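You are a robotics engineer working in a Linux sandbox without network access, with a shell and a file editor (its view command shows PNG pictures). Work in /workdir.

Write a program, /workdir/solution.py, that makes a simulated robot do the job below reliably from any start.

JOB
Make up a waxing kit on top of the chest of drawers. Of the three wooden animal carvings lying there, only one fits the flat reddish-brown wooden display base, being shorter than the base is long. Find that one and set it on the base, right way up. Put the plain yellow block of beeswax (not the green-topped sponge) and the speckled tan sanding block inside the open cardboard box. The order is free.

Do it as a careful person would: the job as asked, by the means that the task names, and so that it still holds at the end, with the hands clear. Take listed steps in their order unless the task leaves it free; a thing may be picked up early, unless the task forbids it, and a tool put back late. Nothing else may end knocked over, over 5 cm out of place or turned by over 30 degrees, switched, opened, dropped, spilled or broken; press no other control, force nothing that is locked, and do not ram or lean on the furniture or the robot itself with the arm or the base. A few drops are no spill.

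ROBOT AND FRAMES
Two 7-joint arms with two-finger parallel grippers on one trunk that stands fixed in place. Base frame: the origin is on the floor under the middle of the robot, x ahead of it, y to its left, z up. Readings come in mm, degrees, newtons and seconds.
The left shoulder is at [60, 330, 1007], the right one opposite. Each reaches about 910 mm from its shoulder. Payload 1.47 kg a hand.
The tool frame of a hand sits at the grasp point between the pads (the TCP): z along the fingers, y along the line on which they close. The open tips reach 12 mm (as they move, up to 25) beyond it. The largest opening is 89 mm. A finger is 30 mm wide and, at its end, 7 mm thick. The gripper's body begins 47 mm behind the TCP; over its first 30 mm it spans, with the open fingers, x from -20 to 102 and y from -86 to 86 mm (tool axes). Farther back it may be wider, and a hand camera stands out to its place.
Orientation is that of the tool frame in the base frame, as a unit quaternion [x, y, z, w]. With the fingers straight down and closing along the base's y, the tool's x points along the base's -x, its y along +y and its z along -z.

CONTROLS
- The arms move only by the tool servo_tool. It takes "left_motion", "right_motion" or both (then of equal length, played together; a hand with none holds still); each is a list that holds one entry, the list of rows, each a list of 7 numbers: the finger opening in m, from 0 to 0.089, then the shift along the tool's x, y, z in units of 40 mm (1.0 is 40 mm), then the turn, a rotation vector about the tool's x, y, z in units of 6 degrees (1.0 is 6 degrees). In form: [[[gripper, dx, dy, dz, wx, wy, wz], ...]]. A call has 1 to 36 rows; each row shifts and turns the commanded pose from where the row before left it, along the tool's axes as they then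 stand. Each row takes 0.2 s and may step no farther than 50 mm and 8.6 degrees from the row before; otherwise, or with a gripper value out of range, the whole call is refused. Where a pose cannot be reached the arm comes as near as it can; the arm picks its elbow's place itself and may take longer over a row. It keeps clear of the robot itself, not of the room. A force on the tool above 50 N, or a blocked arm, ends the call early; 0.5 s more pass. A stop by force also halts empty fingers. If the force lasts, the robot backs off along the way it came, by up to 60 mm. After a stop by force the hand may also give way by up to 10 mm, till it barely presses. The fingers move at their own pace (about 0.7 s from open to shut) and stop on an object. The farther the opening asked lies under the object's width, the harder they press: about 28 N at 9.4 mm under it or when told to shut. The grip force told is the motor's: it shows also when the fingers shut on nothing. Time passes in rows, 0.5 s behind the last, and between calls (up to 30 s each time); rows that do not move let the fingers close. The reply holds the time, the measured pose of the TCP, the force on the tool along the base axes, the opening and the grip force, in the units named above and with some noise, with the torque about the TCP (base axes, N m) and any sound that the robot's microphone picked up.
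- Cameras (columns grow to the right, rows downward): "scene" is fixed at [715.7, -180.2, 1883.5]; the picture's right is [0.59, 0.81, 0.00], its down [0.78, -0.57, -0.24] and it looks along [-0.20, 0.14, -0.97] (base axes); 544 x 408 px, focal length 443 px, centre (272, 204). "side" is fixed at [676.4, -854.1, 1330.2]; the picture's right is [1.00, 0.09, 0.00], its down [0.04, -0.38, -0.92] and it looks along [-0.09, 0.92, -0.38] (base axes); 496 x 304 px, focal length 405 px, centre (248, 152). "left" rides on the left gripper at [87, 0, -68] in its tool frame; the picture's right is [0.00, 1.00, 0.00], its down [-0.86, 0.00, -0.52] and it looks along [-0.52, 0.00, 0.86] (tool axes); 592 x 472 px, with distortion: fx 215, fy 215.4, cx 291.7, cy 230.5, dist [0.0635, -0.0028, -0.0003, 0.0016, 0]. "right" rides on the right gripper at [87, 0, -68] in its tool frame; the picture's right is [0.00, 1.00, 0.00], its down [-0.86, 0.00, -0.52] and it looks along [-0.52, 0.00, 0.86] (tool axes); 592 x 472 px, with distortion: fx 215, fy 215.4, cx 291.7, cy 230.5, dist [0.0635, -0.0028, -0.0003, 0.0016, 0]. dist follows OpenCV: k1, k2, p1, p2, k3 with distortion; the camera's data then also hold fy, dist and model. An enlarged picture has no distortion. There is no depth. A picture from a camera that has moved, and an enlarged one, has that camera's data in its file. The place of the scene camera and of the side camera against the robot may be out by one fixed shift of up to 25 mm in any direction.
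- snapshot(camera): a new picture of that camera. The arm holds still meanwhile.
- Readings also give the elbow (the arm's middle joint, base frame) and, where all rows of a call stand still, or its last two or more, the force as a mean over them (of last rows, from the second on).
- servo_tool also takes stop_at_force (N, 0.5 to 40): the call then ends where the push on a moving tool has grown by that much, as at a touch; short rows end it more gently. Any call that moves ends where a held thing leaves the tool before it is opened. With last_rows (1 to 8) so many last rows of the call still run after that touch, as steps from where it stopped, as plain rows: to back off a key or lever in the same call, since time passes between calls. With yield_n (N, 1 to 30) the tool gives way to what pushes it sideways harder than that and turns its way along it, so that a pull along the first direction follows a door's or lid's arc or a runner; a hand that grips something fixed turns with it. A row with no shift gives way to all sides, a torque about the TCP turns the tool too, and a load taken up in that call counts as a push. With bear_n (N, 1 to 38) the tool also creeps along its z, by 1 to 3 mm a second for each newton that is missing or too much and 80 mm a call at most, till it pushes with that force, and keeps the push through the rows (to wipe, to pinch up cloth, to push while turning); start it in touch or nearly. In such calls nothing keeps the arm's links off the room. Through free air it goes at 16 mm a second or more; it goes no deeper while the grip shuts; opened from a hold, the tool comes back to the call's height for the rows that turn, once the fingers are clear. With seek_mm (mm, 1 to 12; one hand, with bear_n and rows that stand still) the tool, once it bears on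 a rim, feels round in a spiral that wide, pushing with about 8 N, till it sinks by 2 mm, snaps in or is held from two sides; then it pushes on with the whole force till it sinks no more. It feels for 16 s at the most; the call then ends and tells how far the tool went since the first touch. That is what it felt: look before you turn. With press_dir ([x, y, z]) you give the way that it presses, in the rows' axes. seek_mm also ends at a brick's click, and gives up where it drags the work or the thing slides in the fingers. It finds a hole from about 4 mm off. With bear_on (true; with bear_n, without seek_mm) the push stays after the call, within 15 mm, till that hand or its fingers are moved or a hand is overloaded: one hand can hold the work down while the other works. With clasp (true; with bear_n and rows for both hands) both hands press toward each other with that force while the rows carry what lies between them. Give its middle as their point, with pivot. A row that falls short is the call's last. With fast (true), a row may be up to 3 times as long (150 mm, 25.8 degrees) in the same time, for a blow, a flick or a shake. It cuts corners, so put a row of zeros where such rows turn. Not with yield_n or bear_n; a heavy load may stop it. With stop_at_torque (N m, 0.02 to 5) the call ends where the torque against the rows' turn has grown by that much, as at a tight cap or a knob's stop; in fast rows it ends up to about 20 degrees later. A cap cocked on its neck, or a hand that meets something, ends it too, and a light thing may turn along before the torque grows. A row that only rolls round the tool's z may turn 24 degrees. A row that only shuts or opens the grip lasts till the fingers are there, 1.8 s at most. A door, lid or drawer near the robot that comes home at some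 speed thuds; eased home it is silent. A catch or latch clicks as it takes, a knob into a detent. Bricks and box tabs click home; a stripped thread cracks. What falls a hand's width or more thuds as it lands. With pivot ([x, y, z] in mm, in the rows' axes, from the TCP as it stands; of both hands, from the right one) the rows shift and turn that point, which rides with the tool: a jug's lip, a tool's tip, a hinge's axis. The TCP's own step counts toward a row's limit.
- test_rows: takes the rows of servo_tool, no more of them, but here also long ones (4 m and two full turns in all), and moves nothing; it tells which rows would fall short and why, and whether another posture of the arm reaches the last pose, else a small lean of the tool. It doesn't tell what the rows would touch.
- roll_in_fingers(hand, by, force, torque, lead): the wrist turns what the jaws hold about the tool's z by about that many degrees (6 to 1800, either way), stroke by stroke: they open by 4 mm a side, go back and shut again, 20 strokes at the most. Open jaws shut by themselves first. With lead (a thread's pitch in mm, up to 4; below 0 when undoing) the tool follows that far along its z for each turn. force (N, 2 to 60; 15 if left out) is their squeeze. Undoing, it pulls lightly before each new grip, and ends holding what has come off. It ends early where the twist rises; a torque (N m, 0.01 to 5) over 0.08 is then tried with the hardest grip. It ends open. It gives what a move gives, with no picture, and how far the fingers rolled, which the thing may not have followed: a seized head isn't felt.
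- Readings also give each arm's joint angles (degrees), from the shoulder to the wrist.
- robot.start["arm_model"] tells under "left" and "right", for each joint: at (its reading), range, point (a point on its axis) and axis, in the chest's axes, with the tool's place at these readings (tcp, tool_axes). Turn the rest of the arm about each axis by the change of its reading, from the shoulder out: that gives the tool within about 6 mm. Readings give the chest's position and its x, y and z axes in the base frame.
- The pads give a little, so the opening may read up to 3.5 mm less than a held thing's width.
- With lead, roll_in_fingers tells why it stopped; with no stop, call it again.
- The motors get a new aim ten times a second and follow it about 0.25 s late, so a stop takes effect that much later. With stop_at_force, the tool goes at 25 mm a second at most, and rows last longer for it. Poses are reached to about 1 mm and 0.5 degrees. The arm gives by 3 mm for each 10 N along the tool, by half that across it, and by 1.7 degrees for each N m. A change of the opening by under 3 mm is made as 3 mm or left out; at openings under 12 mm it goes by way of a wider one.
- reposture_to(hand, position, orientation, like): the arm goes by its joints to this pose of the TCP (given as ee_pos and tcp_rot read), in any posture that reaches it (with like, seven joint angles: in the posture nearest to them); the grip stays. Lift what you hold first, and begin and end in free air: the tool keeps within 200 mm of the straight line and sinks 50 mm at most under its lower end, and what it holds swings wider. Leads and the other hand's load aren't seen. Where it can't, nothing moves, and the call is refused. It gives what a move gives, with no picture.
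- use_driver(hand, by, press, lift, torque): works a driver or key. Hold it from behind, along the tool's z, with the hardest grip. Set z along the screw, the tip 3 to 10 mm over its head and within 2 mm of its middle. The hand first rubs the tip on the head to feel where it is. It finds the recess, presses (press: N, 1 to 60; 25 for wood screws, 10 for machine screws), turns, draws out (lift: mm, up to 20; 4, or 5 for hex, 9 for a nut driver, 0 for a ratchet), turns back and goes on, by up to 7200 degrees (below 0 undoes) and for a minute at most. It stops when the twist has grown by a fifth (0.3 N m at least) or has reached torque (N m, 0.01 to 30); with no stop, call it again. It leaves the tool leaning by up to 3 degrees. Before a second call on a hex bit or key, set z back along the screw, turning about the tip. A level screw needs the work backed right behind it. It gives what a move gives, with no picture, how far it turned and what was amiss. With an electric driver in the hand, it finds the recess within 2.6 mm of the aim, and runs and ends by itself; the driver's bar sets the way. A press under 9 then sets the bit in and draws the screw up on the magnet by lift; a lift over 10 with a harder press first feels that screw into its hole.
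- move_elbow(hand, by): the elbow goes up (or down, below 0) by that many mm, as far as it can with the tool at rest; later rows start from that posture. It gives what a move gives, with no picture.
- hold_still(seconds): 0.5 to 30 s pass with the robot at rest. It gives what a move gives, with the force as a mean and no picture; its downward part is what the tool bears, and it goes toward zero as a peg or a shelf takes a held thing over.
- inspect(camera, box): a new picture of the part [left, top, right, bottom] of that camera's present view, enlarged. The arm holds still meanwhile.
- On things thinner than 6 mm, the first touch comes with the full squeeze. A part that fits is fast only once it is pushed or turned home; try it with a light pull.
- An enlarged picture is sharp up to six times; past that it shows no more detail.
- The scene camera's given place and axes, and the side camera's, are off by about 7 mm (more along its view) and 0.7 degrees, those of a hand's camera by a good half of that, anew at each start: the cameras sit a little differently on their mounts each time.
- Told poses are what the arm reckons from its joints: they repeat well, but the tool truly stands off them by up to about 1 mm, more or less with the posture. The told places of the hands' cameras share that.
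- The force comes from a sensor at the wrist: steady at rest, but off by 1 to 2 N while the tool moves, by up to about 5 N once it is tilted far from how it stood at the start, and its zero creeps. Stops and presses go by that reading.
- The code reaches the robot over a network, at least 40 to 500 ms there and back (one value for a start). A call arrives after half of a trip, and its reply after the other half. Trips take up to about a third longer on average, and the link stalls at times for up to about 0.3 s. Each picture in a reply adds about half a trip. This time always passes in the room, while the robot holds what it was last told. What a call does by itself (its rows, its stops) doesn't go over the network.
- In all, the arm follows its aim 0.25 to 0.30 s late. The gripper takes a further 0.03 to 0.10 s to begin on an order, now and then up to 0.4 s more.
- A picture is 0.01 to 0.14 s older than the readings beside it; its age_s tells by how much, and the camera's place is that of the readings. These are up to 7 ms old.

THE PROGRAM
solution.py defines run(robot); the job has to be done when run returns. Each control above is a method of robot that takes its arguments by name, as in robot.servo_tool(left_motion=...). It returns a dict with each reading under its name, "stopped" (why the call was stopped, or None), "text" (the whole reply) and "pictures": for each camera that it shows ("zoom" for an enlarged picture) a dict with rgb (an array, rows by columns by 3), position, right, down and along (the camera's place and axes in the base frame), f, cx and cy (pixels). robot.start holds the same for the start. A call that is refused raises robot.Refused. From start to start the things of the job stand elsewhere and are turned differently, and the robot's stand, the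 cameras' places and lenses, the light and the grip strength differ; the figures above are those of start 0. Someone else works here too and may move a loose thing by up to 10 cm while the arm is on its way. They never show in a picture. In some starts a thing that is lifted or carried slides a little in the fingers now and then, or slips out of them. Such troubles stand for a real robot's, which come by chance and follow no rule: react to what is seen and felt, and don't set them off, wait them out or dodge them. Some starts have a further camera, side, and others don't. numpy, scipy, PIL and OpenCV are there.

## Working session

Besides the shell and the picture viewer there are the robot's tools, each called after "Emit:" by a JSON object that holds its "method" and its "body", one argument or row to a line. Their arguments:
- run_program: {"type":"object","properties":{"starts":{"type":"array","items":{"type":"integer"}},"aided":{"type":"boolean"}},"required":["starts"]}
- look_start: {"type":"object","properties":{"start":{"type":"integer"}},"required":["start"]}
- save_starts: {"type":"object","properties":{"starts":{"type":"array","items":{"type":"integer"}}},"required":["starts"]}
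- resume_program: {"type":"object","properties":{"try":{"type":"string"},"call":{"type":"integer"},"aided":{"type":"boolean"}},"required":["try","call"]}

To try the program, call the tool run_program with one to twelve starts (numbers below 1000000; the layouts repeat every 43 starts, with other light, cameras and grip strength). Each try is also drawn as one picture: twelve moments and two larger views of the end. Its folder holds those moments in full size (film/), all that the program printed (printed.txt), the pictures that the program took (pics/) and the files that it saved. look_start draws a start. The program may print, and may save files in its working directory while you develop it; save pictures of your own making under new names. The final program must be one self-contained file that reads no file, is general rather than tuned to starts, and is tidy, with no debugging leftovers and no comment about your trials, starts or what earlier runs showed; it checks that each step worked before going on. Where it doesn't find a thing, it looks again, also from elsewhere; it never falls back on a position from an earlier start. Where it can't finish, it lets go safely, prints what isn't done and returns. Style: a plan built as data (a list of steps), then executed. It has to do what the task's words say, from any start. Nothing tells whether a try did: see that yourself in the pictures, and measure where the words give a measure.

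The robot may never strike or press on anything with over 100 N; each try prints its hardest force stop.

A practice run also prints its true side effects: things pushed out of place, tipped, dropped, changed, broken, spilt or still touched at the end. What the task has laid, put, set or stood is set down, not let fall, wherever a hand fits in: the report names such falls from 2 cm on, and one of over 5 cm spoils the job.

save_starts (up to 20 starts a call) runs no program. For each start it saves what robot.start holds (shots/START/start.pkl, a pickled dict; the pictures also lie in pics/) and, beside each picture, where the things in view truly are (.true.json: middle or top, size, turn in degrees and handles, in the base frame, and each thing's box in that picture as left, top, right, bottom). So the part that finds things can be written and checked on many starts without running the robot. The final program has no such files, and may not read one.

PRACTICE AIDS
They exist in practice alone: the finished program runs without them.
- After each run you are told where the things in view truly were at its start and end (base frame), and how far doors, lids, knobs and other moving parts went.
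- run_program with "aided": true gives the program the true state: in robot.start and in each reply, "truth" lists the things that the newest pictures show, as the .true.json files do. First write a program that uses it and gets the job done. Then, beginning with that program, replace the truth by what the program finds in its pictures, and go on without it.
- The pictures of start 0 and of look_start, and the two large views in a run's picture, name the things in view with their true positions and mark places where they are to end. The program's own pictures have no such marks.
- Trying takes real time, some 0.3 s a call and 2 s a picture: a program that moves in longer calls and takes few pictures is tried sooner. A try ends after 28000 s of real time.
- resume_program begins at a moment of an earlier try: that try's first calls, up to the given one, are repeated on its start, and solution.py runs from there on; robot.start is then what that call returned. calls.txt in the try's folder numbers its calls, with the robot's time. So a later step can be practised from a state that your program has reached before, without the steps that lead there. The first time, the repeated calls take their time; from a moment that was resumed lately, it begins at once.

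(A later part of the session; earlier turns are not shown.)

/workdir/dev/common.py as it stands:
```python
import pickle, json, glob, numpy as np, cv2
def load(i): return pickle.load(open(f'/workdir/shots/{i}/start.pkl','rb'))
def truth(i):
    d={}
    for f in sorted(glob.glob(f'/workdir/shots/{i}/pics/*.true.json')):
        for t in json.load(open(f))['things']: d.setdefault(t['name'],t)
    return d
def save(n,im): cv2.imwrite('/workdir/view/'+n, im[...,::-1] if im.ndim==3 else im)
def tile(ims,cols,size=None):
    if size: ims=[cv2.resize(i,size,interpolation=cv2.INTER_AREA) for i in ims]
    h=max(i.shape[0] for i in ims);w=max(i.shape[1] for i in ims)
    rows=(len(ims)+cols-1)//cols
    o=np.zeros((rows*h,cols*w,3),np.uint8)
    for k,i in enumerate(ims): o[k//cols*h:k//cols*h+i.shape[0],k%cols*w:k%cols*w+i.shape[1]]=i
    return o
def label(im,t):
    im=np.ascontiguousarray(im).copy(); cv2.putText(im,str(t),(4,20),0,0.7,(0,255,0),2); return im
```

View /workdir/view/scene0.png

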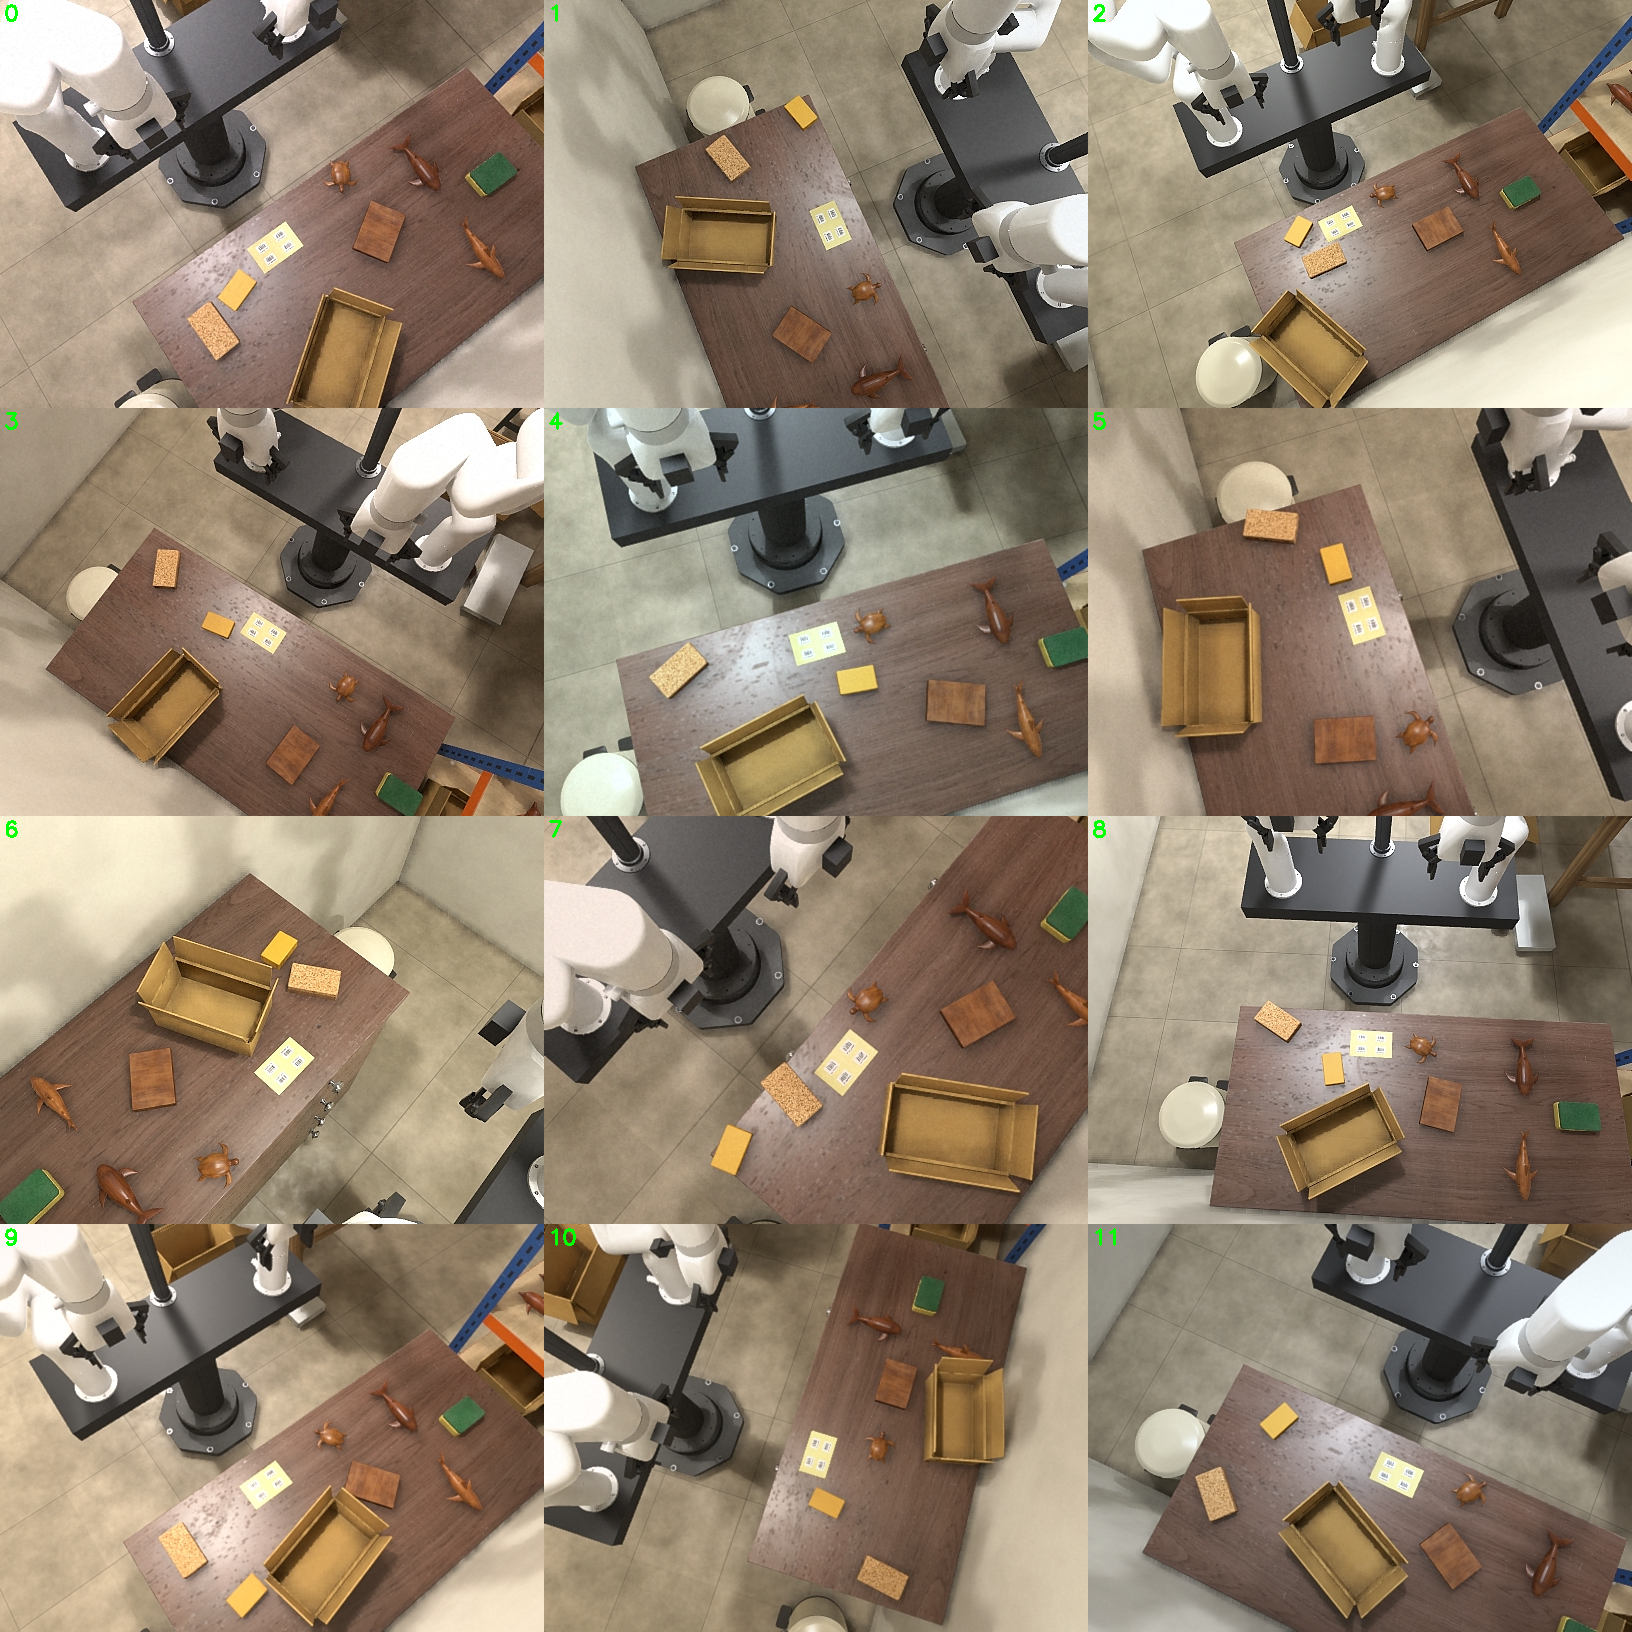

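View /workdir/view/scene12.png

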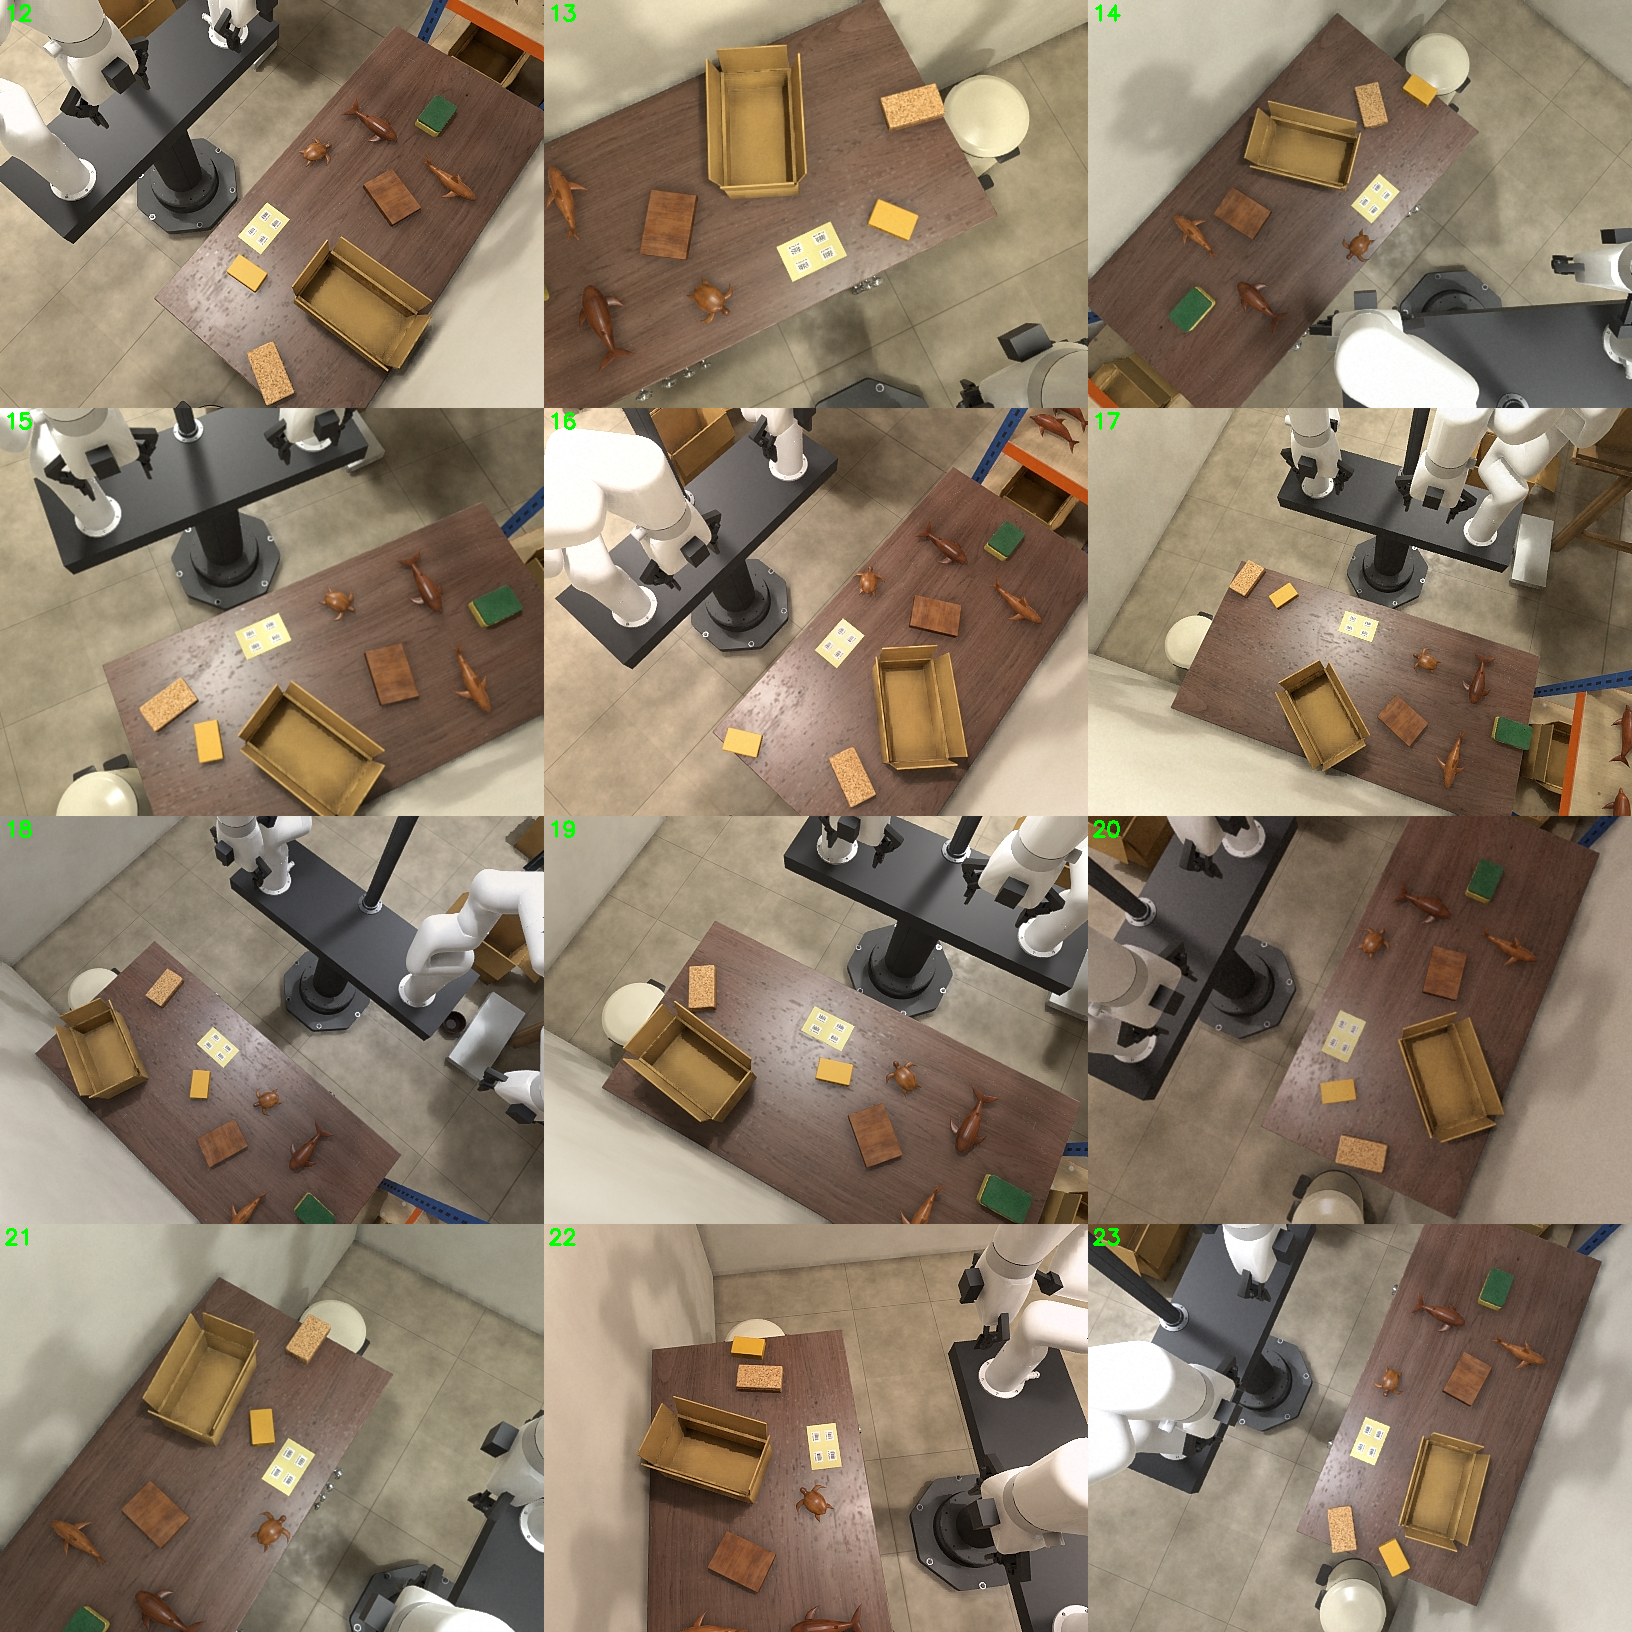

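View /workdir/view/scene24.png

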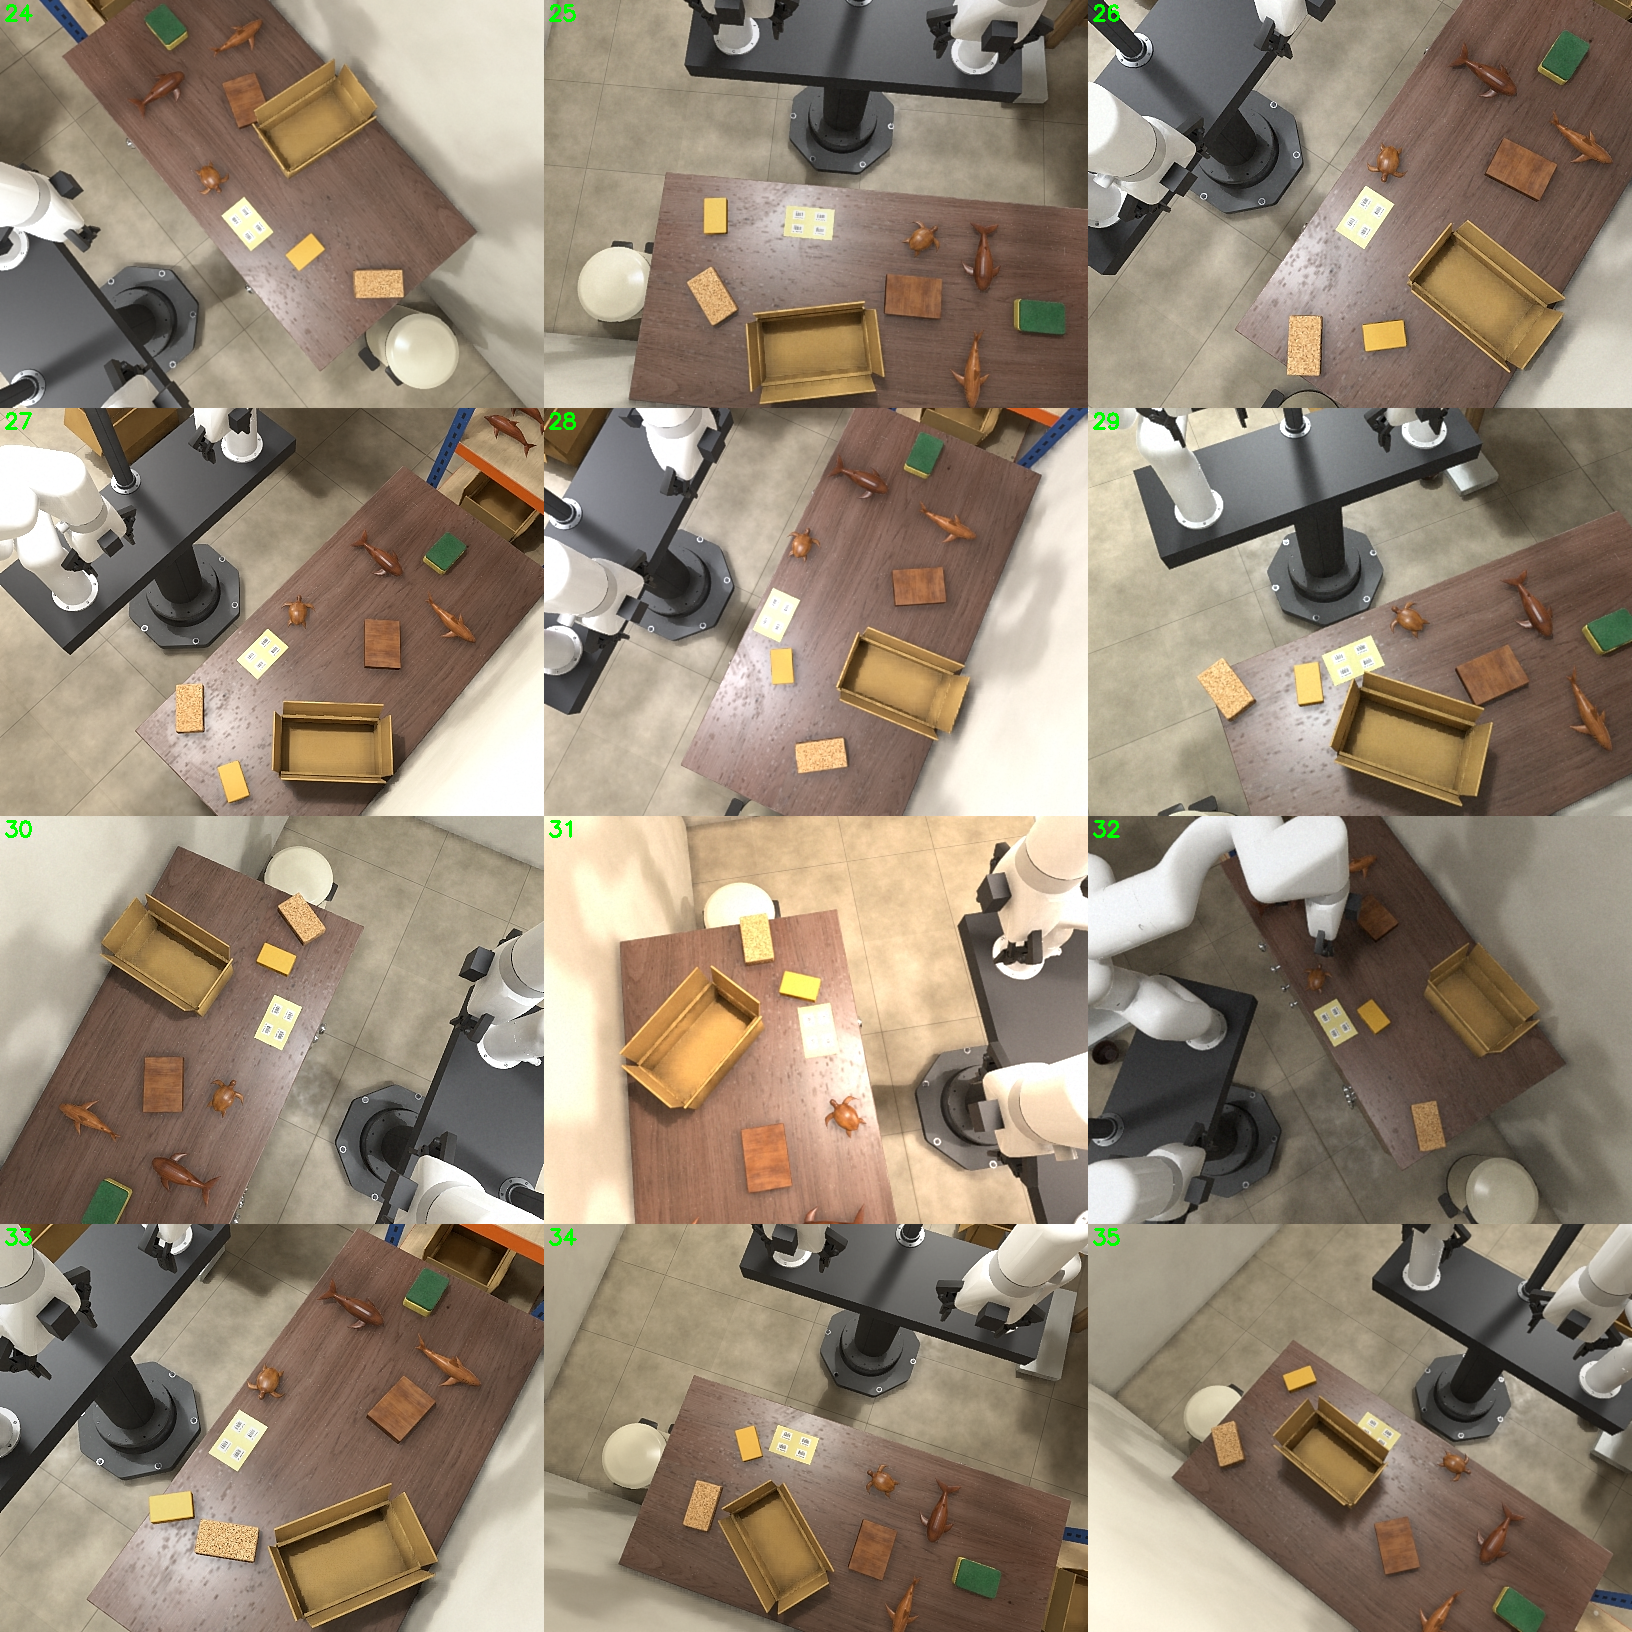

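Emit:
{"method": "save_starts", "body": {
  "starts": [40,41,42,43,44,45,46,47,48,49,50,51,52,53,54,55,56,57,58,59]
}}

```text
shots/40: start.pkl, pics/000_scene.true.json, pics/000_right.true.json, pics/000_left.true.json, pics/000_side.true.json
shots/41: start.pkl, pics/000_scene.true.json, pics/000_right.true.json, pics/000_left.true.json, pics/000_side.true.json
shots/42: start.pkl, pics/000_scene.true.json, pics/000_right.true.json, pics/000_left.true.json, pics/000_side.true.json
shots/43: start.pkl, pics/000_scene.true.json, pics/000_right.true.json, pics/000_left.true.json, pics/000_side.true.json
shots/44: start.pkl, pics/000_scene.true.json, pics/000_right.true.json, pics/000_left.true.json, pics/000_side.true.json
shots/45: start.pkl, pics/000_scene.true.json, pics/000_right.true.json, pics/000_left.true.json, pics/000_side.true.json
shots/46: start.pkl, pics/000_scene.true.json, pics/000_right.true.json, pics/000_left.true.json, pics/000_side.true.json
shots/47: start.pkl, pics/000_scene.true.json, pics/000_right.true.json, pics/000_left.true.json, pics/000_side.true.json
shots/48: start.pkl, pics/000_scene.true.json, pics/000_right.true.json, pics/000_left.true.json, pics/000_side.true.json
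shots/49: start.pkl, pics/000_scene.true.json, pics/000_right.true.json, pics/000_left.true.json, pics/000_side.true.json
shots/50: start.pkl, pics/000_scene.true.json, pics/000_right.true.json, pics/000_left.true.json, pics/000_side.true.json
shots/51: start.pkl, pics/000_scene.true.json, pics/000_right.true.json, pics/000_left.true.json, pics/000_side.true.json
shots/52: start.pkl, pics/000_scene.true.json, pics/000_right.true.json, pics/000_left.true.json, pics/000_side.true.json
shots/53: start.pkl, pics/000_scene.true.json, pics/000_right.true.json, pics/000_left.true.json, pics/000_side.true.json
shots/54: start.pkl, pics/000_scene.true.json, pics/000_right.true.json, pics/000_left.true.json, pics/000_side.true.json
shots/55: start.pkl, pics/000_scene.true.json, pics/000_right.true.json, pics/000_left.true.json, pics/000_side.true.json
shots/56: start.pkl, pics/000_scene.true.json, pics/000_right.true.json, pics/000_left.true.json, pics/000_side.true.json
shots/57: start.pkl, pics/000_scene.true.json, pics/000_right.true.json, pics/000_left.true.json, pics/000_side.true.json
shots/58: start.pkl, pics/000_scene.true.json, pics/000_right.true.json, pics/000_left.true.json, pics/000_side.true.json
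shots/59: start.pkl, pics/000_scene.true.json, pics/000_right.true.json, pics/000_left.true.json, pics/000_side.true.json
```

```bash
cd /workdir/dev; cat > a.py <<'E'
from common import *
for i in list(range(40,48))+[57]:
    s=load(i);t=truth(i)
    print(i,list(s['pictures']),s['left_ee_pos'],s['right_ee_pos'],s['left_tcp_rot'],s['pictures']['scene']['position'],s['pictures']['scene']['f'])
    for n,v in t.items():
        if 'price label' in n: continue
        print('    ',n,v.get('centre',v.get('top')),v.get('size'),v.get('yaw'),v.get('tilt'))
for i in range(60):
    s=load(i); print(i, list(s['pictures'])[3:], [round(s['pictures'][c]['f']) for c in s['pictures']], s['pictures']['left']['rgb'].shape, s['pictures']['scene']['rgb'].shape, s['left_tcp_rot'], s['right_tcp_rot'])
seen=set()
for i in range(60):
    for n,v in truth(i).items():
        if 'flap' in n or 'drawer' in n: print(i,v, truth(i)['small mailer box'])
save(f'scene36.png',tile([label(load(i)['pictures']['scene']['rgb'],i) for i in range(36,48)],3))
E
python3 a.py | sed 's/\.0\b//g'
```

```text
40 ['scene', 'right', 'left', 'side'] [381.3, 87.7, 1227.9] [335.8, -201.2, 1159] [-0.001, 1, 0.001, 0.002] [ 501.   204.2 1870.7] 409.1
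     wooden turtle carving [628, 160, 872] [86, 89, 24] -22 1
     sanded display base [811, 150, 870] [85, 120, 20] 113 0
     beeswax block [764, -55, 872] [80, 50, 25] -113 0
     small mailer box [827, -260, 863] [210, 120] 93 None
     sanding block [659, -376, 875] [110, 62, 30] 15 0
41 ['scene', 'right', 'left', 'side'] [381.6, 85.1, 1223.8] [324.1, -220, 1210.6] [0.001, 1, 0, 0] [ 725.1   29.9 1870.5] 389.2
     wooden turtle carving [610, 162, 872] [86, 89, 24] 138 1
     sanded display base [778, 148, 870] [85, 120, 20] 76 0
     beeswax block [749, -291, 872] [80, 50, 25] 83 0
     small mailer box [888, -96, 863] [210, 120] -81 None
     sanding block [562, -340, 875] [110, 62, 30] -90 0
42 ['scene', 'right', 'left', 'side'] [358.1, 157.8, 1249.4] [353.2, -169.4, 1208.5] [0, 1, -0.001, 0.001] [ 659.8 -115.2 1892.7] 393.8
     wooden turtle carving [588, 173, 872] [86, 89, 24] 60 1
     sanded display base [765, 186, 870] [85, 120, 20] 146 0
     beeswax block [556, -267, 872] [80, 50, 25] -168 0
     small mailer box [792, -42, 863] [210, 120] 22 None
     sanding block [756, -302, 875] [110, 62, 30] 4 0
     small mailer box first short flap [686, -85, 969] None None None
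43 ['scene', 'right', 'left', 'side'] [376.9, 107.2, 1175.6] [346.1, -183.1, 1163.9] [0, 1, 0, 0] [ 792.6   11.2 1875.4] 428
     wooden turtle carving [541, 139, 872] [86, 89, 24] -35 1
     sanded display base [700, 126, 870] [85, 120, 20] 31 0
     beeswax block [618, -212, 872] [80, 50, 25] -72 0
     small mailer box [854, -121, 863] [210, 120] 124 None
     sanding block [658, -303, 875] [110, 62, 30] 2 0
     wooden stock whale carving [630, 303, 879] [150, 90, 37] 0 0
44 ['scene', 'right', 'left', 'side'] [376, 108.5, 1234.3] [320.5, -224.2, 1226] [0, 1, 0, 0.001] [ 812.4   57.4 1866.6] 384.1
     wooden turtle carving [575, 112, 872] [86, 89, 24] 178 1
     sanded display base [761, 145, 870] [85, 120, 20] 33 0
     beeswax block [541, -374, 872] [80, 50, 25] 106 0
     small mailer box [832, -142, 863] [210, 120] -27 None
     sanding block [762, -335, 875] [110, 62, 30] 106 0
45 ['scene', 'right', 'left', 'side'] [384, 74.5, 1174.1] [313.3, -233.5, 1161.4] [0, 1, 0, 0.001] [ 640.9 -384.1 1838. ] 441.5
     wooden turtle carving [565, 30, 872] [86, 89, 24] -105 1
     sanded display base [730, 115, 870] [85, 120, 20] 0 0
     beeswax block [559, -241, 872] [80, 50, 25] 126 0
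     small mailer box [850, -325, 863] [210, 120] 24 None
     sanding block [666, -211, 875] [110, 62, 30] 87 0
     wooden stock whale carving [630, 265, 879] [150, 90, 37] 0 0
46 ['scene', 'right', 'left', 'side'] [343.4, 612.6, 1161.8] [364, -142.9, 1235.5] [-0.001, 1, -0.001, -0.001] [ 404.8  342.5 2010.7] 482.1
     wooden turtle carving [594, 294, 872] [86, 89, 24] -2 1
     sanded display base [812, 266, 870] [85, 120, 20] -95 0
     beeswax block [639, -86, 872] [80, 50, 25] 100 0
     small mailer box [872, -59, 863] [210, 120] 171 None
     sanding block [586, -302, 875] [110, 62, 30] 29 0
     wooden stock dolphin carving [666, 780, 976] [156, 66, 57] -177 0
47 ['scene', 'right', 'left', 'side'] [356.7, 162.5, 1212.9] [346.2, -183.5, 1150.7] [-0.001, 1, 0, 0] [ 509.2 -273.7 1916.5] 416.7
     wooden turtle carving [581, 87, 872] [86, 89, 24] -82 1
     sanded display base [792, 205, 870] [85, 120, 20] -22 0
     beeswax block [689, 19, 872] [80, 50, 25] 84 0
     small mailer box [793, -184, 863] [210, 120] -79 None
     sanding block [564, -337, 875] [110, 62, 30] -63 0
     small mailer box front long flap [722, -198, 973] None None None
57 ['scene', 'right', 'left', 'side'] [303.1, 350.1, 1180.8] [392.1, 13.1, 1148.1] [-0.001, 1, 0, 0.001] [ 842.7  252.5 1869.4] 489.3
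     wooden turtle carving [371, 393, 872] [86, 89, 24] 135 1
     sanded display base [475, 681, 870] [85, 120, 20] -36 0
     beeswax block [766, 206, 872] [80, 50, 25] 51 0
     small mailer box [608, 502, 863] [210, 120] 72 None
     sanding block [732, 336, 875] [110, 62, 30] 10 0
     small mailer box first short flap [574, 393, 969] None None None
     small mailer box back long flap [541, 523, 973] None None None
     wooden stock whale carving [245, 646, 879] [150, 90, 37] 45 0
     small mailer box front long flap [677, 480, 973] None None None
0 ['side'] [443, 215, 215, 405] (472, 592, 3) (408, 544, 3) [0, 1, 0, 0] [-0.002, 1, -0.003, 0]
1 ['side'] [399, 215, 215, 400] (472, 592, 3) (408, 544, 3) [0, 1, 0, 0] [0.001, 1, 0, 0]
2 ['side'] [359, 215, 215, 348] (472, 592, 3) (408, 544, 3) [0, 1, 0.001, -0.001] [0, 1, 0, -0.001]
3 ['side'] [377, 215, 215, 351] (472, 592, 3) (408, 544, 3) [-0.003, 1, 0, 0.001] [0, 1, -0.002, -0.002]
4 ['side'] [490, 215, 215, 375] (472, 592, 3) (408, 544, 3) [0.001, 1, 0, -0.001] [0, 1, 0, 0]
5 ['side'] [492, 215, 215, 373] (472, 592, 3) (408, 544, 3) [-0.003, 1, -0.002, 0.001] [0, 1, 0, 0.001]
6 ['side'] [472, 215, 215, 418] (472, 592, 3) (408, 544, 3) [0.001, 1, -0.001, 0.001] [0, 1, 0, 0]
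7 ['side'] [522, 215, 215, 350] (472, 592, 3) (408, 544, 3) [0, 1, 0, 0] [0, 1, 0, 0]
8 ['side'] [378, 215, 215, 378] (472, 592, 3) (408, 544, 3) [0, 1, 0, 0] [-0.001, 1, 0.001, 0.001]
9 ['side'] [407, 215, 215, 418] (472, 592, 3) (408, 544, 3) [0, 1, 0.002, 0.001] [0, 1, 0, 0]
10 ['side'] [413, 215, 215, 418] (472, 592, 3) (408, 544, 3) [-0.001, 1, 0, 0.001] [0.002, 1, 0.001, -0.001]
11 ['side'] [431, 215, 215, 378] (472, 592, 3) (408, 544, 3) [0.002, 1, 0, 0.001] [-0.002, 1, 0.003, 0.001]
12 ['side'] [428, 215, 215, 418] (472, 592, 3) (408, 544, 3) [-0.001, 1, 0, 0] [0, 1, 0, 0]
13 ['side'] [544, 215, 215, 418] (472, 592, 3) (408, 544, 3) [0, 1, 0, 0.001] [0, 1, 0, -0.001]
14 ['side'] [420, 215, 215, 418] (472, 592, 3) (408, 544, 3) [0, 1, 0, 0] [0.001, 1, 0.001, 0]
15 ['side'] [444, 215, 215, 418] (472, 592, 3) (408, 544, 3) [0, 1, -0.001, 0.002] [0, 1, 0, 0]
16 ['side'] [411, 215, 215, 378] (472, 592, 3) (408, 544, 3) [0, 1, 0, 0] [0, 1, 0, 0]
17 ['side'] [344, 215, 215, 378] (472, 592, 3) (408, 544, 3) [0, 1, 0, 0] [0, 1, 0, 0]
18 ['side'] [391, 215, 215, 316] (472, 592, 3) (408, 544, 3) [0, 1, 0, 0] [0, 1, 0, 0]
19 ['side'] [434, 215, 215, 418] (472, 592, 3) (408, 544, 3) [0, 1, -0.001, 0.001] [0.001, 1, 0.002, 0.001]
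20 ['side'] [410, 215, 215, 416] (472, 592, 3) (408, 544, 3) [-0.001, 1, 0, 0] [0, 1, 0.001, 0]
21 ['side'] [461, 215, 215, 418] (472, 592, 3) (408, 544, 3) [0, 1, 0, 0] [0, 1, 0, -0.001]
22 ['side'] [433, 215, 215, 418] (472, 592, 3) (408, 544, 3) [0, 1, 0, 0] [0, 1, 0, 0]
23 ['side'] [391, 215, 215, 383] (472, 592, 3) (408, 544, 3) [0, 1, 0.001, -0.001] [0, 1, 0, 0]
24 ['side'] [434, 215, 215, 379] (472, 592, 3) (408, 544, 3) [0, 1, 0, 0] [-0.002, 1, 0.001, 0]
25 ['side'] [435, 215, 215, 356] (472, 592, 3) (408, 544, 3) [0, 1, 0, 0] [0, 1, -0.001, 0.001]
26 ['side'] [507, 215, 215, 373] (472, 592, 3) (408, 544, 3) [0, 1, 0, 0] [0, 1, 0, 0]
27 ['side'] [560, 215, 215, 418] (472, 592, 3) (408, 544, 3) [-0.001, 1, 0, 0] [0, 1, 0, -0.002]
28 ['side'] [450, 215, 215, 418] (472, 592, 3) (408, 544, 3) [0.001, 1, -0.001, 0] [0, 1, 0, 0]
29 ['side'] [480, 215, 215, 356] (472, 592, 3) (408, 544, 3) [0, 1, 0.001, 0] [0, 1, 0, 0]
30 ['side'] [442, 215, 215, 366] (472, 592, 3) (408, 544, 3) [-0.001, 1, 0, 0.001] [0.003, 1, 0.001, 0]
31 ['side'] [460, 215, 215, 393] (472, 592, 3) (408, 544, 3) [0.001, 1, 0.001, 0] [0.001, 1, 0.003, 0.001]
32 ['side'] [415, 215, 215, 418] (472, 592, 3) (408, 544, 3) [0, 1, -0.001, 0] [0, 1, 0, 0]
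33 ['side'] [494, 215, 215, 370] (472, 592, 3) (408, 544, 3) [0, 1, 0, 0] [0, 1, 0, 0]
34 ['side'] [394, 215, 215, 402] (472, 592, 3) (408, 544, 3) [0, 1, 0, 0] [0, 1, 0, 0]
35 ['side'] [390, 215, 215, 402] (472, 592, 3) (408, 544, 3) [0, 1, 0, 0.001] [0, 1, 0.001, 0.001]
36 ['side'] [506, 215, 215, 418] (472, 592, 3) (408, 544, 3) [0, 1, 0.001, 0] [-0.001, 1, 0, -0.001]
37 ['side'] [413, 215, 215, 360] (472, 592, 3) (408, 544, 3) [0.001, 1, 0.001, 0] [0, 1, 0.001, 0.001]
38 ['side'] [451, 215, 215, 417] (472, 592, 3) (408, 544, 3) [-0.001, 1, 0.001, 0] [0, 1, 0.001, 0.001]
39 ['side'] [466, 215, 215, 384] (472, 592, 3) (408, 544, 3) [0, 1, 0, 0] [0, 1, 0, 0]
40 ['side'] [409, 215, 215, 378] (472, 592, 3) (408, 544, 3) [-0.001, 1, 0.001, 0.002] [-0.001, 1, 0.001, 0.001]
41 ['side'] [389, 215, 215, 392] (472, 592, 3) (408, 544, 3) [0.001, 1, 0, 0] [0, 1, 0, 0]
42 ['side'] [394, 215, 215, 418] (472, 592, 3) (408, 544, 3) [0, 1, -0.001, 0.001] [0, 1, 0, 0]
43 ['side'] [428, 215, 215, 413] (472, 592, 3) (408, 544, 3) [0, 1, 0, 0] [0, 1, 0, 0]
44 ['side'] [384, 215, 215, 400] (472, 592, 3) (408, 544, 3) [0, 1, 0, 0.001] [0, 1, 0.001, 0]
45 ['side'] [442, 215, 215, 332] (472, 592, 3) (408, 544, 3) [0, 1, 0, 0.001] [0, 1, 0.001, 0]
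46 ['side'] [482, 215, 215, 386] (472, 592, 3) (408, 544, 3) [-0.001, 1, -0.001, -0.001] [0, 1, 0, 0]
47 ['side'] [417, 215, 215, 377] (472, 592, 3) (408, 544, 3) [-0.001, 1, 0, 0] [0, 1, 0, 0.001]
48 ['side'] [422, 215, 215, 402] (472, 592, 3) (408, 544, 3) [0, 1, 0, 0] [-0.001, 1, 0, 0]
49 ['side'] [499, 215, 215, 409] (472, 592, 3) (408, 544, 3) [0, 1, 0, 0] [0, 1, 0, 0]
50 ['side'] [474, 215, 215, 418] (472, 592, 3) (408, 544, 3) [0, 1, 0, 0] [0.002, 1, 0.001, 0]
51 ['side'] [492, 215, 215, 418] (472, 592, 3) (408, 544, 3) [-0.001, 1, 0, -0.001] [0, 1, 0, 0]
52 ['side'] [416, 215, 215, 396] (472, 592, 3) (408, 544, 3) [0.001, 1, 0, 0] [0, 1, -0.001, 0]
53 ['side'] [532, 215, 215, 418] (472, 592, 3) (408, 544, 3) [-0.001, 1, 0, 0] [0, 1, 0, 0]
54 ['side'] [391, 215, 215, 408] (472, 592, 3) (408, 544, 3) [0, 1, 0, 0] [0, 1, 0, 0]
55 ['side'] [424, 215, 215, 393] (472, 592, 3) (408, 544, 3) [0, 1, 0, 0] [0, 1, 0, 0]
56 ['side'] [413, 215, 215, 418] (472, 592, 3) (408, 544, 3) [0, 1, 0.001, 0] [0, 1, 0, 0.001]
57 ['side'] [489, 215, 215, 418] (472, 592, 3) (408, 544, 3) [-0.001, 1, 0, 0.001] [0.001, 1, 0, 0]
58 ['side'] [376, 215, 215, 374] (472, 592, 3) (408, 544, 3) [0, 1, -0.001, 0] [-0.001, 1, 0, 0]
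59 ['side'] [443, 215, 215, 378] (472, 592, 3) (408, 544, 3) [0, 1, 0, 0] [0, 1, 0, 0]
1 {'name': 'small mailer box first short flap', 'centre': [730, -90, 969], 'handles': [[727, -89, 992]], 'moves': 'turns', 'axis': [-0.45, -0.89, 0], 'pivot': [734, -92, 937], 'now': 98, 'shut_open': [0, 110], 'box': [202, 311, 245, 346]} {'name': 'small mailer box', 'top': [832, -142, 863], 'size': [210, 120], 'yaw': -27}
7 {'name': 'small mailer box first short flap', 'centre': [703, -113, 969], 'handles': [[700, -114, 992]], 'moves': 'turns', 'axis': [0.5, -0.86, 0], 'pivot': [707, -110, 937], 'now': 98, 'shut_open': [0, 110], 'box': [193, 312, 226, 347]} {'name': 'small mailer box', 'top': [802, -55, 863], 'size': [210, 120], 'yaw': 30}
7 {'name': 'small mailer box back long flap', 'centre': [766, 6, 973], 'handles': [[764, 9, 996]], 'moves': 'turns', 'axis': [-0.86, -0.5, 0], 'pivot': [769, 1, 942], 'now': 100, 'shut_open': [0, 110], 'box': [222, 314, 284, 394]} {'name': 'small mailer box', 'top': [802, -55, 863], 'size': [210, 120], 'yaw': 30}
11 {'name': 'small mailer box back long flap', 'centre': [713, -28, 973], 'handles': [[709, -26, 996]], 'moves': 'turns', 'axis': [-0.41, -0.91, 0], 'pivot': [718, -30, 942], 'now': 100, 'shut_open': [0, 110], 'box': [210, 318, 293, 367]} {'name': 'small mailer box', 'top': [777, -57, 863], 'size': [210, 120], 'yaw': 66}
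14 {'name': 'small mailer box back long flap', 'centre': [541, 523, 973], 'handles': [[537, 524, 996]], 'moves': 'turns', 'axis': [-0.3, -0.95, 0], 'pivot': [546, 521, 942], 'now': 100, 'shut_open': [0, 110], 'box': [306, 281, 383, 317]} {'name': 'small mailer box', 'top': [608, 502, 863], 'size': [210, 120], 'yaw': 72}
14 {'name': 'small mailer box first short flap', 'centre': [574, 393, 969], 'handles': [[573, 390, 992]], 'moves': 'turns', 'axis': [0.95, -0.3, 0], 'pivot': [575, 397, 937], 'now': 98, 'shut_open': [0, 110], 'box': [284, 281, 306, 339]} {'name': 'small mailer box', 'top': [608, 502, 863], 'size': [210, 120], 'yaw': 72}
24 {'name': 'small mailer box second short flap', 'centre': [732, 34, 968], 'handles': [[727, 35, 991]], 'moves': 'turns', 'axis': [-0.1, -0.99, 0], 'pivot': [739, 33, 937], 'now': 102, 'shut_open': [0, 110], 'box': [215, 333, 278, 364]} {'name': 'small mailer box', 'top': [848, 22, 863], 'size': [210, 120], 'yaw': 174}
26 {'name': 'small mailer box second short flap', 'centre': [730, -41, 968], 'handles': [[725, -41, 991]], 'moves': 'turns', 'axis': [-0.1, -0.99, 0], 'pivot': [737, -42, 937], 'now': 102, 'shut_open': [0, 110], 'box': [200, 320, 255, 348]} {'name': 'small mailer box', 'top': [846, -53, 863], 'size': [210, 120], 'yaw': 174}
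28 {'name': 'small mailer box first short flap', 'centre': [741, -54, 969], 'handles': [[737, -55, 992]], 'moves': 'turns', 'axis': [0.05, -1, 0], 'pivot': [745, -54, 937], 'now': 98, 'shut_open': [0, 110], 'box': [193, 319, 244, 346]} {'name': 'small mailer box', 'top': [855, -49, 863], 'size': [210, 120], 'yaw': 3}
32 {'name': 'small mailer box first short flap', 'centre': [681, 592, 969], 'handles': [[679, 594, 992]], 'moves': 'turns', 'axis': [-0.62, -0.78, 0], 'pivot': [685, 589, 937], 'now': 98, 'shut_open': [0, 110], 'box': [305, 286, 361, 339]} {'name': 'small mailer box', 'top': [771, 520, 863], 'size': [210, 120], 'yaw': -39}
32 {'name': 'small mailer box front long flap', 'centre': [726, 464, 973], 'handles': [[722, 459, 996]], 'moves': 'turns', 'axis': [0.78, -0.62, 0], 'pivot': [730, 469, 942], 'now': 104, 'shut_open': [0, 110], 'box': [232, 288, 306, 366]} {'name': 'small mailer box', 'top': [771, 520, 863], 'size': [210, 120], 'yaw': -39}
32 {'name': 'small mailer box back long flap', 'centre': [815, 575, 973], 'handles': [[817, 579, 996]], 'moves': 'turns', 'axis': [-0.78, 0.62, 0], 'pivot': [811, 571, 942], 'now': 100, 'shut_open': [0, 110], 'box': [286, 324, 363, 391]} {'name': 'small mailer box', 'top': [771, 520, 863], 'size': [210, 120], 'yaw': -39}
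32 {'name': 'top chest drawer', 'centre': [458, 571, 730], 'handles': [[144, 614, 751], [501, 257, 751]], 'moves': 'slides', 'axis': [-0.71, -0.71, 0], 'now': 0, 'shut_open': [0, 393], 'box': [175, 176, 185, 188]} {'name': 'small mailer box', 'top': [771, 520, 863], 'size': [210, 120], 'yaw': -39}
35 {'name': 'small mailer box front long flap', 'centre': [694, -147, 973], 'handles': [[689, -147, 996]], 'moves': 'turns', 'axis': [-0.06, -1, 0], 'pivot': [702, -147, 942], 'now': 104, 'shut_open': [0, 110], 'box': [101, 309, 226, 337]} {'name': 'small mailer box', 'top': [767, -151, 863], 'size': [210, 120], 'yaw': -93}
36 {'name': 'small mailer box back long flap', 'centre': [656, -141, 973], 'handles': [[652, -141, 996]], 'moves': 'turns', 'axis': [-0.06, -1, 0], 'pivot': [661, -141, 942], 'now': 100, 'shut_open': [0, 110], 'box': [111, 290, 235, 319]} {'name': 'small mailer box', 'top': [726, -145, 863], 'size': [210, 120], 'yaw': 87}
36 {'name': 'small mailer box second short flap', 'centre': [733, -29, 968], 'handles': [[733, -24, 991]], 'moves': 'turns', 'axis': [-1, 0.06, 0], 'pivot': [732, -35, 937], 'now': 102, 'shut_open': [0, 110], 'box': [235, 295, 242, 354]} {'name': 'small mailer box', 'top': [726, -145, 863], 'size': [210, 120], 'yaw': 87}
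42 {'name': 'small mailer box first short flap', 'centre': [686, -85, 969], 'handles': [[683, -86, 992]], 'moves': 'turns', 'axis': [0.38, -0.93, 0], 'pivot': [690, -83, 937], 'now': 98, 'shut_open': [0, 110], 'box': [201, 287, 215, 303]} {'name': 'small mailer box', 'top': [792, -42, 863], 'size': [210, 120], 'yaw': 22}
47 {'name': 'small mailer box front long flap', 'centre': [722, -198, 973], 'handles': [[716, -199, 996]], 'moves': 'turns', 'axis': [0.19, -0.98, 0], 'pivot': [729, -196, 942], 'now': 104, 'shut_open': [0, 110], 'box': [67, 321, 147, 353]} {'name': 'small mailer box', 'top': [793, -184, 863], 'size': [210, 120], 'yaw': -79}
49 {'name': 'small mailer box second short flap', 'centre': [720, -127, 968], 'handles': [[715, -129, 991]], 'moves': 'turns', 'axis': [0.39, -0.92, 0], 'pivot': [726, -124, 937], 'now': 102, 'shut_open': [0, 110], 'box': [210, 314, 238, 340]} {'name': 'small mailer box', 'top': [827, -81, 863], 'size': [210, 120], 'yaw': -157}
50 {'name': 'small mailer box first short flap', 'centre': [703, -113, 969], 'handles': [[700, -114, 992]], 'moves': 'turns', 'axis': [0.5, -0.86, 0], 'pivot': [707, -110, 937], 'now': 98, 'shut_open': [0, 110]} {'name': 'small mailer box', 'top': [802, -55, 863], 'size': [210, 120], 'yaw': 30}
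54 {'name': 'small mailer box first short flap', 'centre': [730, -161, 969], 'handles': [[728, -164, 992]], 'moves': 'turns', 'axis': [0.91, -0.41, 0], 'pivot': [732, -157, 937], 'now': 98, 'shut_open': [0, 110]} {'name': 'small mailer box', 'top': [777, -57, 863], 'size': [210, 120], 'yaw': 66}
55 {'name': 'small mailer box second short flap', 'centre': [741, -167, 968], 'handles': [[737, -167, 991]], 'moves': 'turns', 'axis': [0.02, -1, 0], 'pivot': [748, -167, 937], 'now': 102, 'shut_open': [0, 110], 'box': [186, 327, 227, 350]} {'name': 'small mailer box', 'top': [858, -165, 863], 'size': [210, 120], 'yaw': -179}
57 {'name': 'small mailer box first short flap', 'centre': [574, 393, 969], 'handles': [[573, 390, 992]], 'moves': 'turns', 'axis': [0.95, -0.3, 0], 'pivot': [575, 397, 937], 'now': 98, 'shut_open': [0, 110], 'box': [304, 281, 329, 348]} {'name': 'small mailer box', 'top': [608, 502, 863], 'size': [210, 120], 'yaw': 72}
57 {'name': 'small mailer box back long flap', 'centre': [541, 523, 973], 'handles': [[537, 524, 996]], 'moves': 'turns', 'axis': [-0.3, -0.95, 0], 'pivot': [546, 521, 942], 'now': 100, 'shut_open': [0, 110], 'box': [330, 282, 452, 332]} {'name': 'small mailer box', 'top': [608, 502, 863], 'size': [210, 120], 'yaw': 72}
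57 {'name': 'small mailer box front long flap', 'centre': [677, 480, 973], 'handles': [[683, 478, 996]], 'moves': 'turns', 'axis': [0.3, 0.95, 0], 'pivot': [670, 482, 942], 'now': 104, 'shut_open': [0, 110], 'box': [307, 324, 401, 376]} {'name': 'small mailer box', 'top': [608, 502, 863], 'size': [210, 120], 'yaw': 72}
59 {'name': 'small mailer box back long flap', 'centre': [760, -144, 973], 'handles': [[757, -147, 996]], 'moves': 'turns', 'axis': [0.69, -0.72, 0], 'pivot': [764, -140, 942], 'now': 100, 'shut_open': [0, 110], 'box': [190, 325, 199, 334]} {'name': 'small mailer box', 'top': [811, -95, 863], 'size': [210, 120], 'yaw': 134}
59 {'name': 'small mailer box second short flap', 'centre': [730, -11, 968], 'handles': [[727, -7, 991]], 'moves': 'turns', 'axis': [-0.72, -0.69, 0], 'pivot': [735, -16, 937], 'now': 102, 'shut_open': [0, 110], 'box': [191, 322, 245, 375]} {'name': 'small mailer box', 'top': [811, -95, 863], 'size': [210, 120], 'yaw': 134}
```

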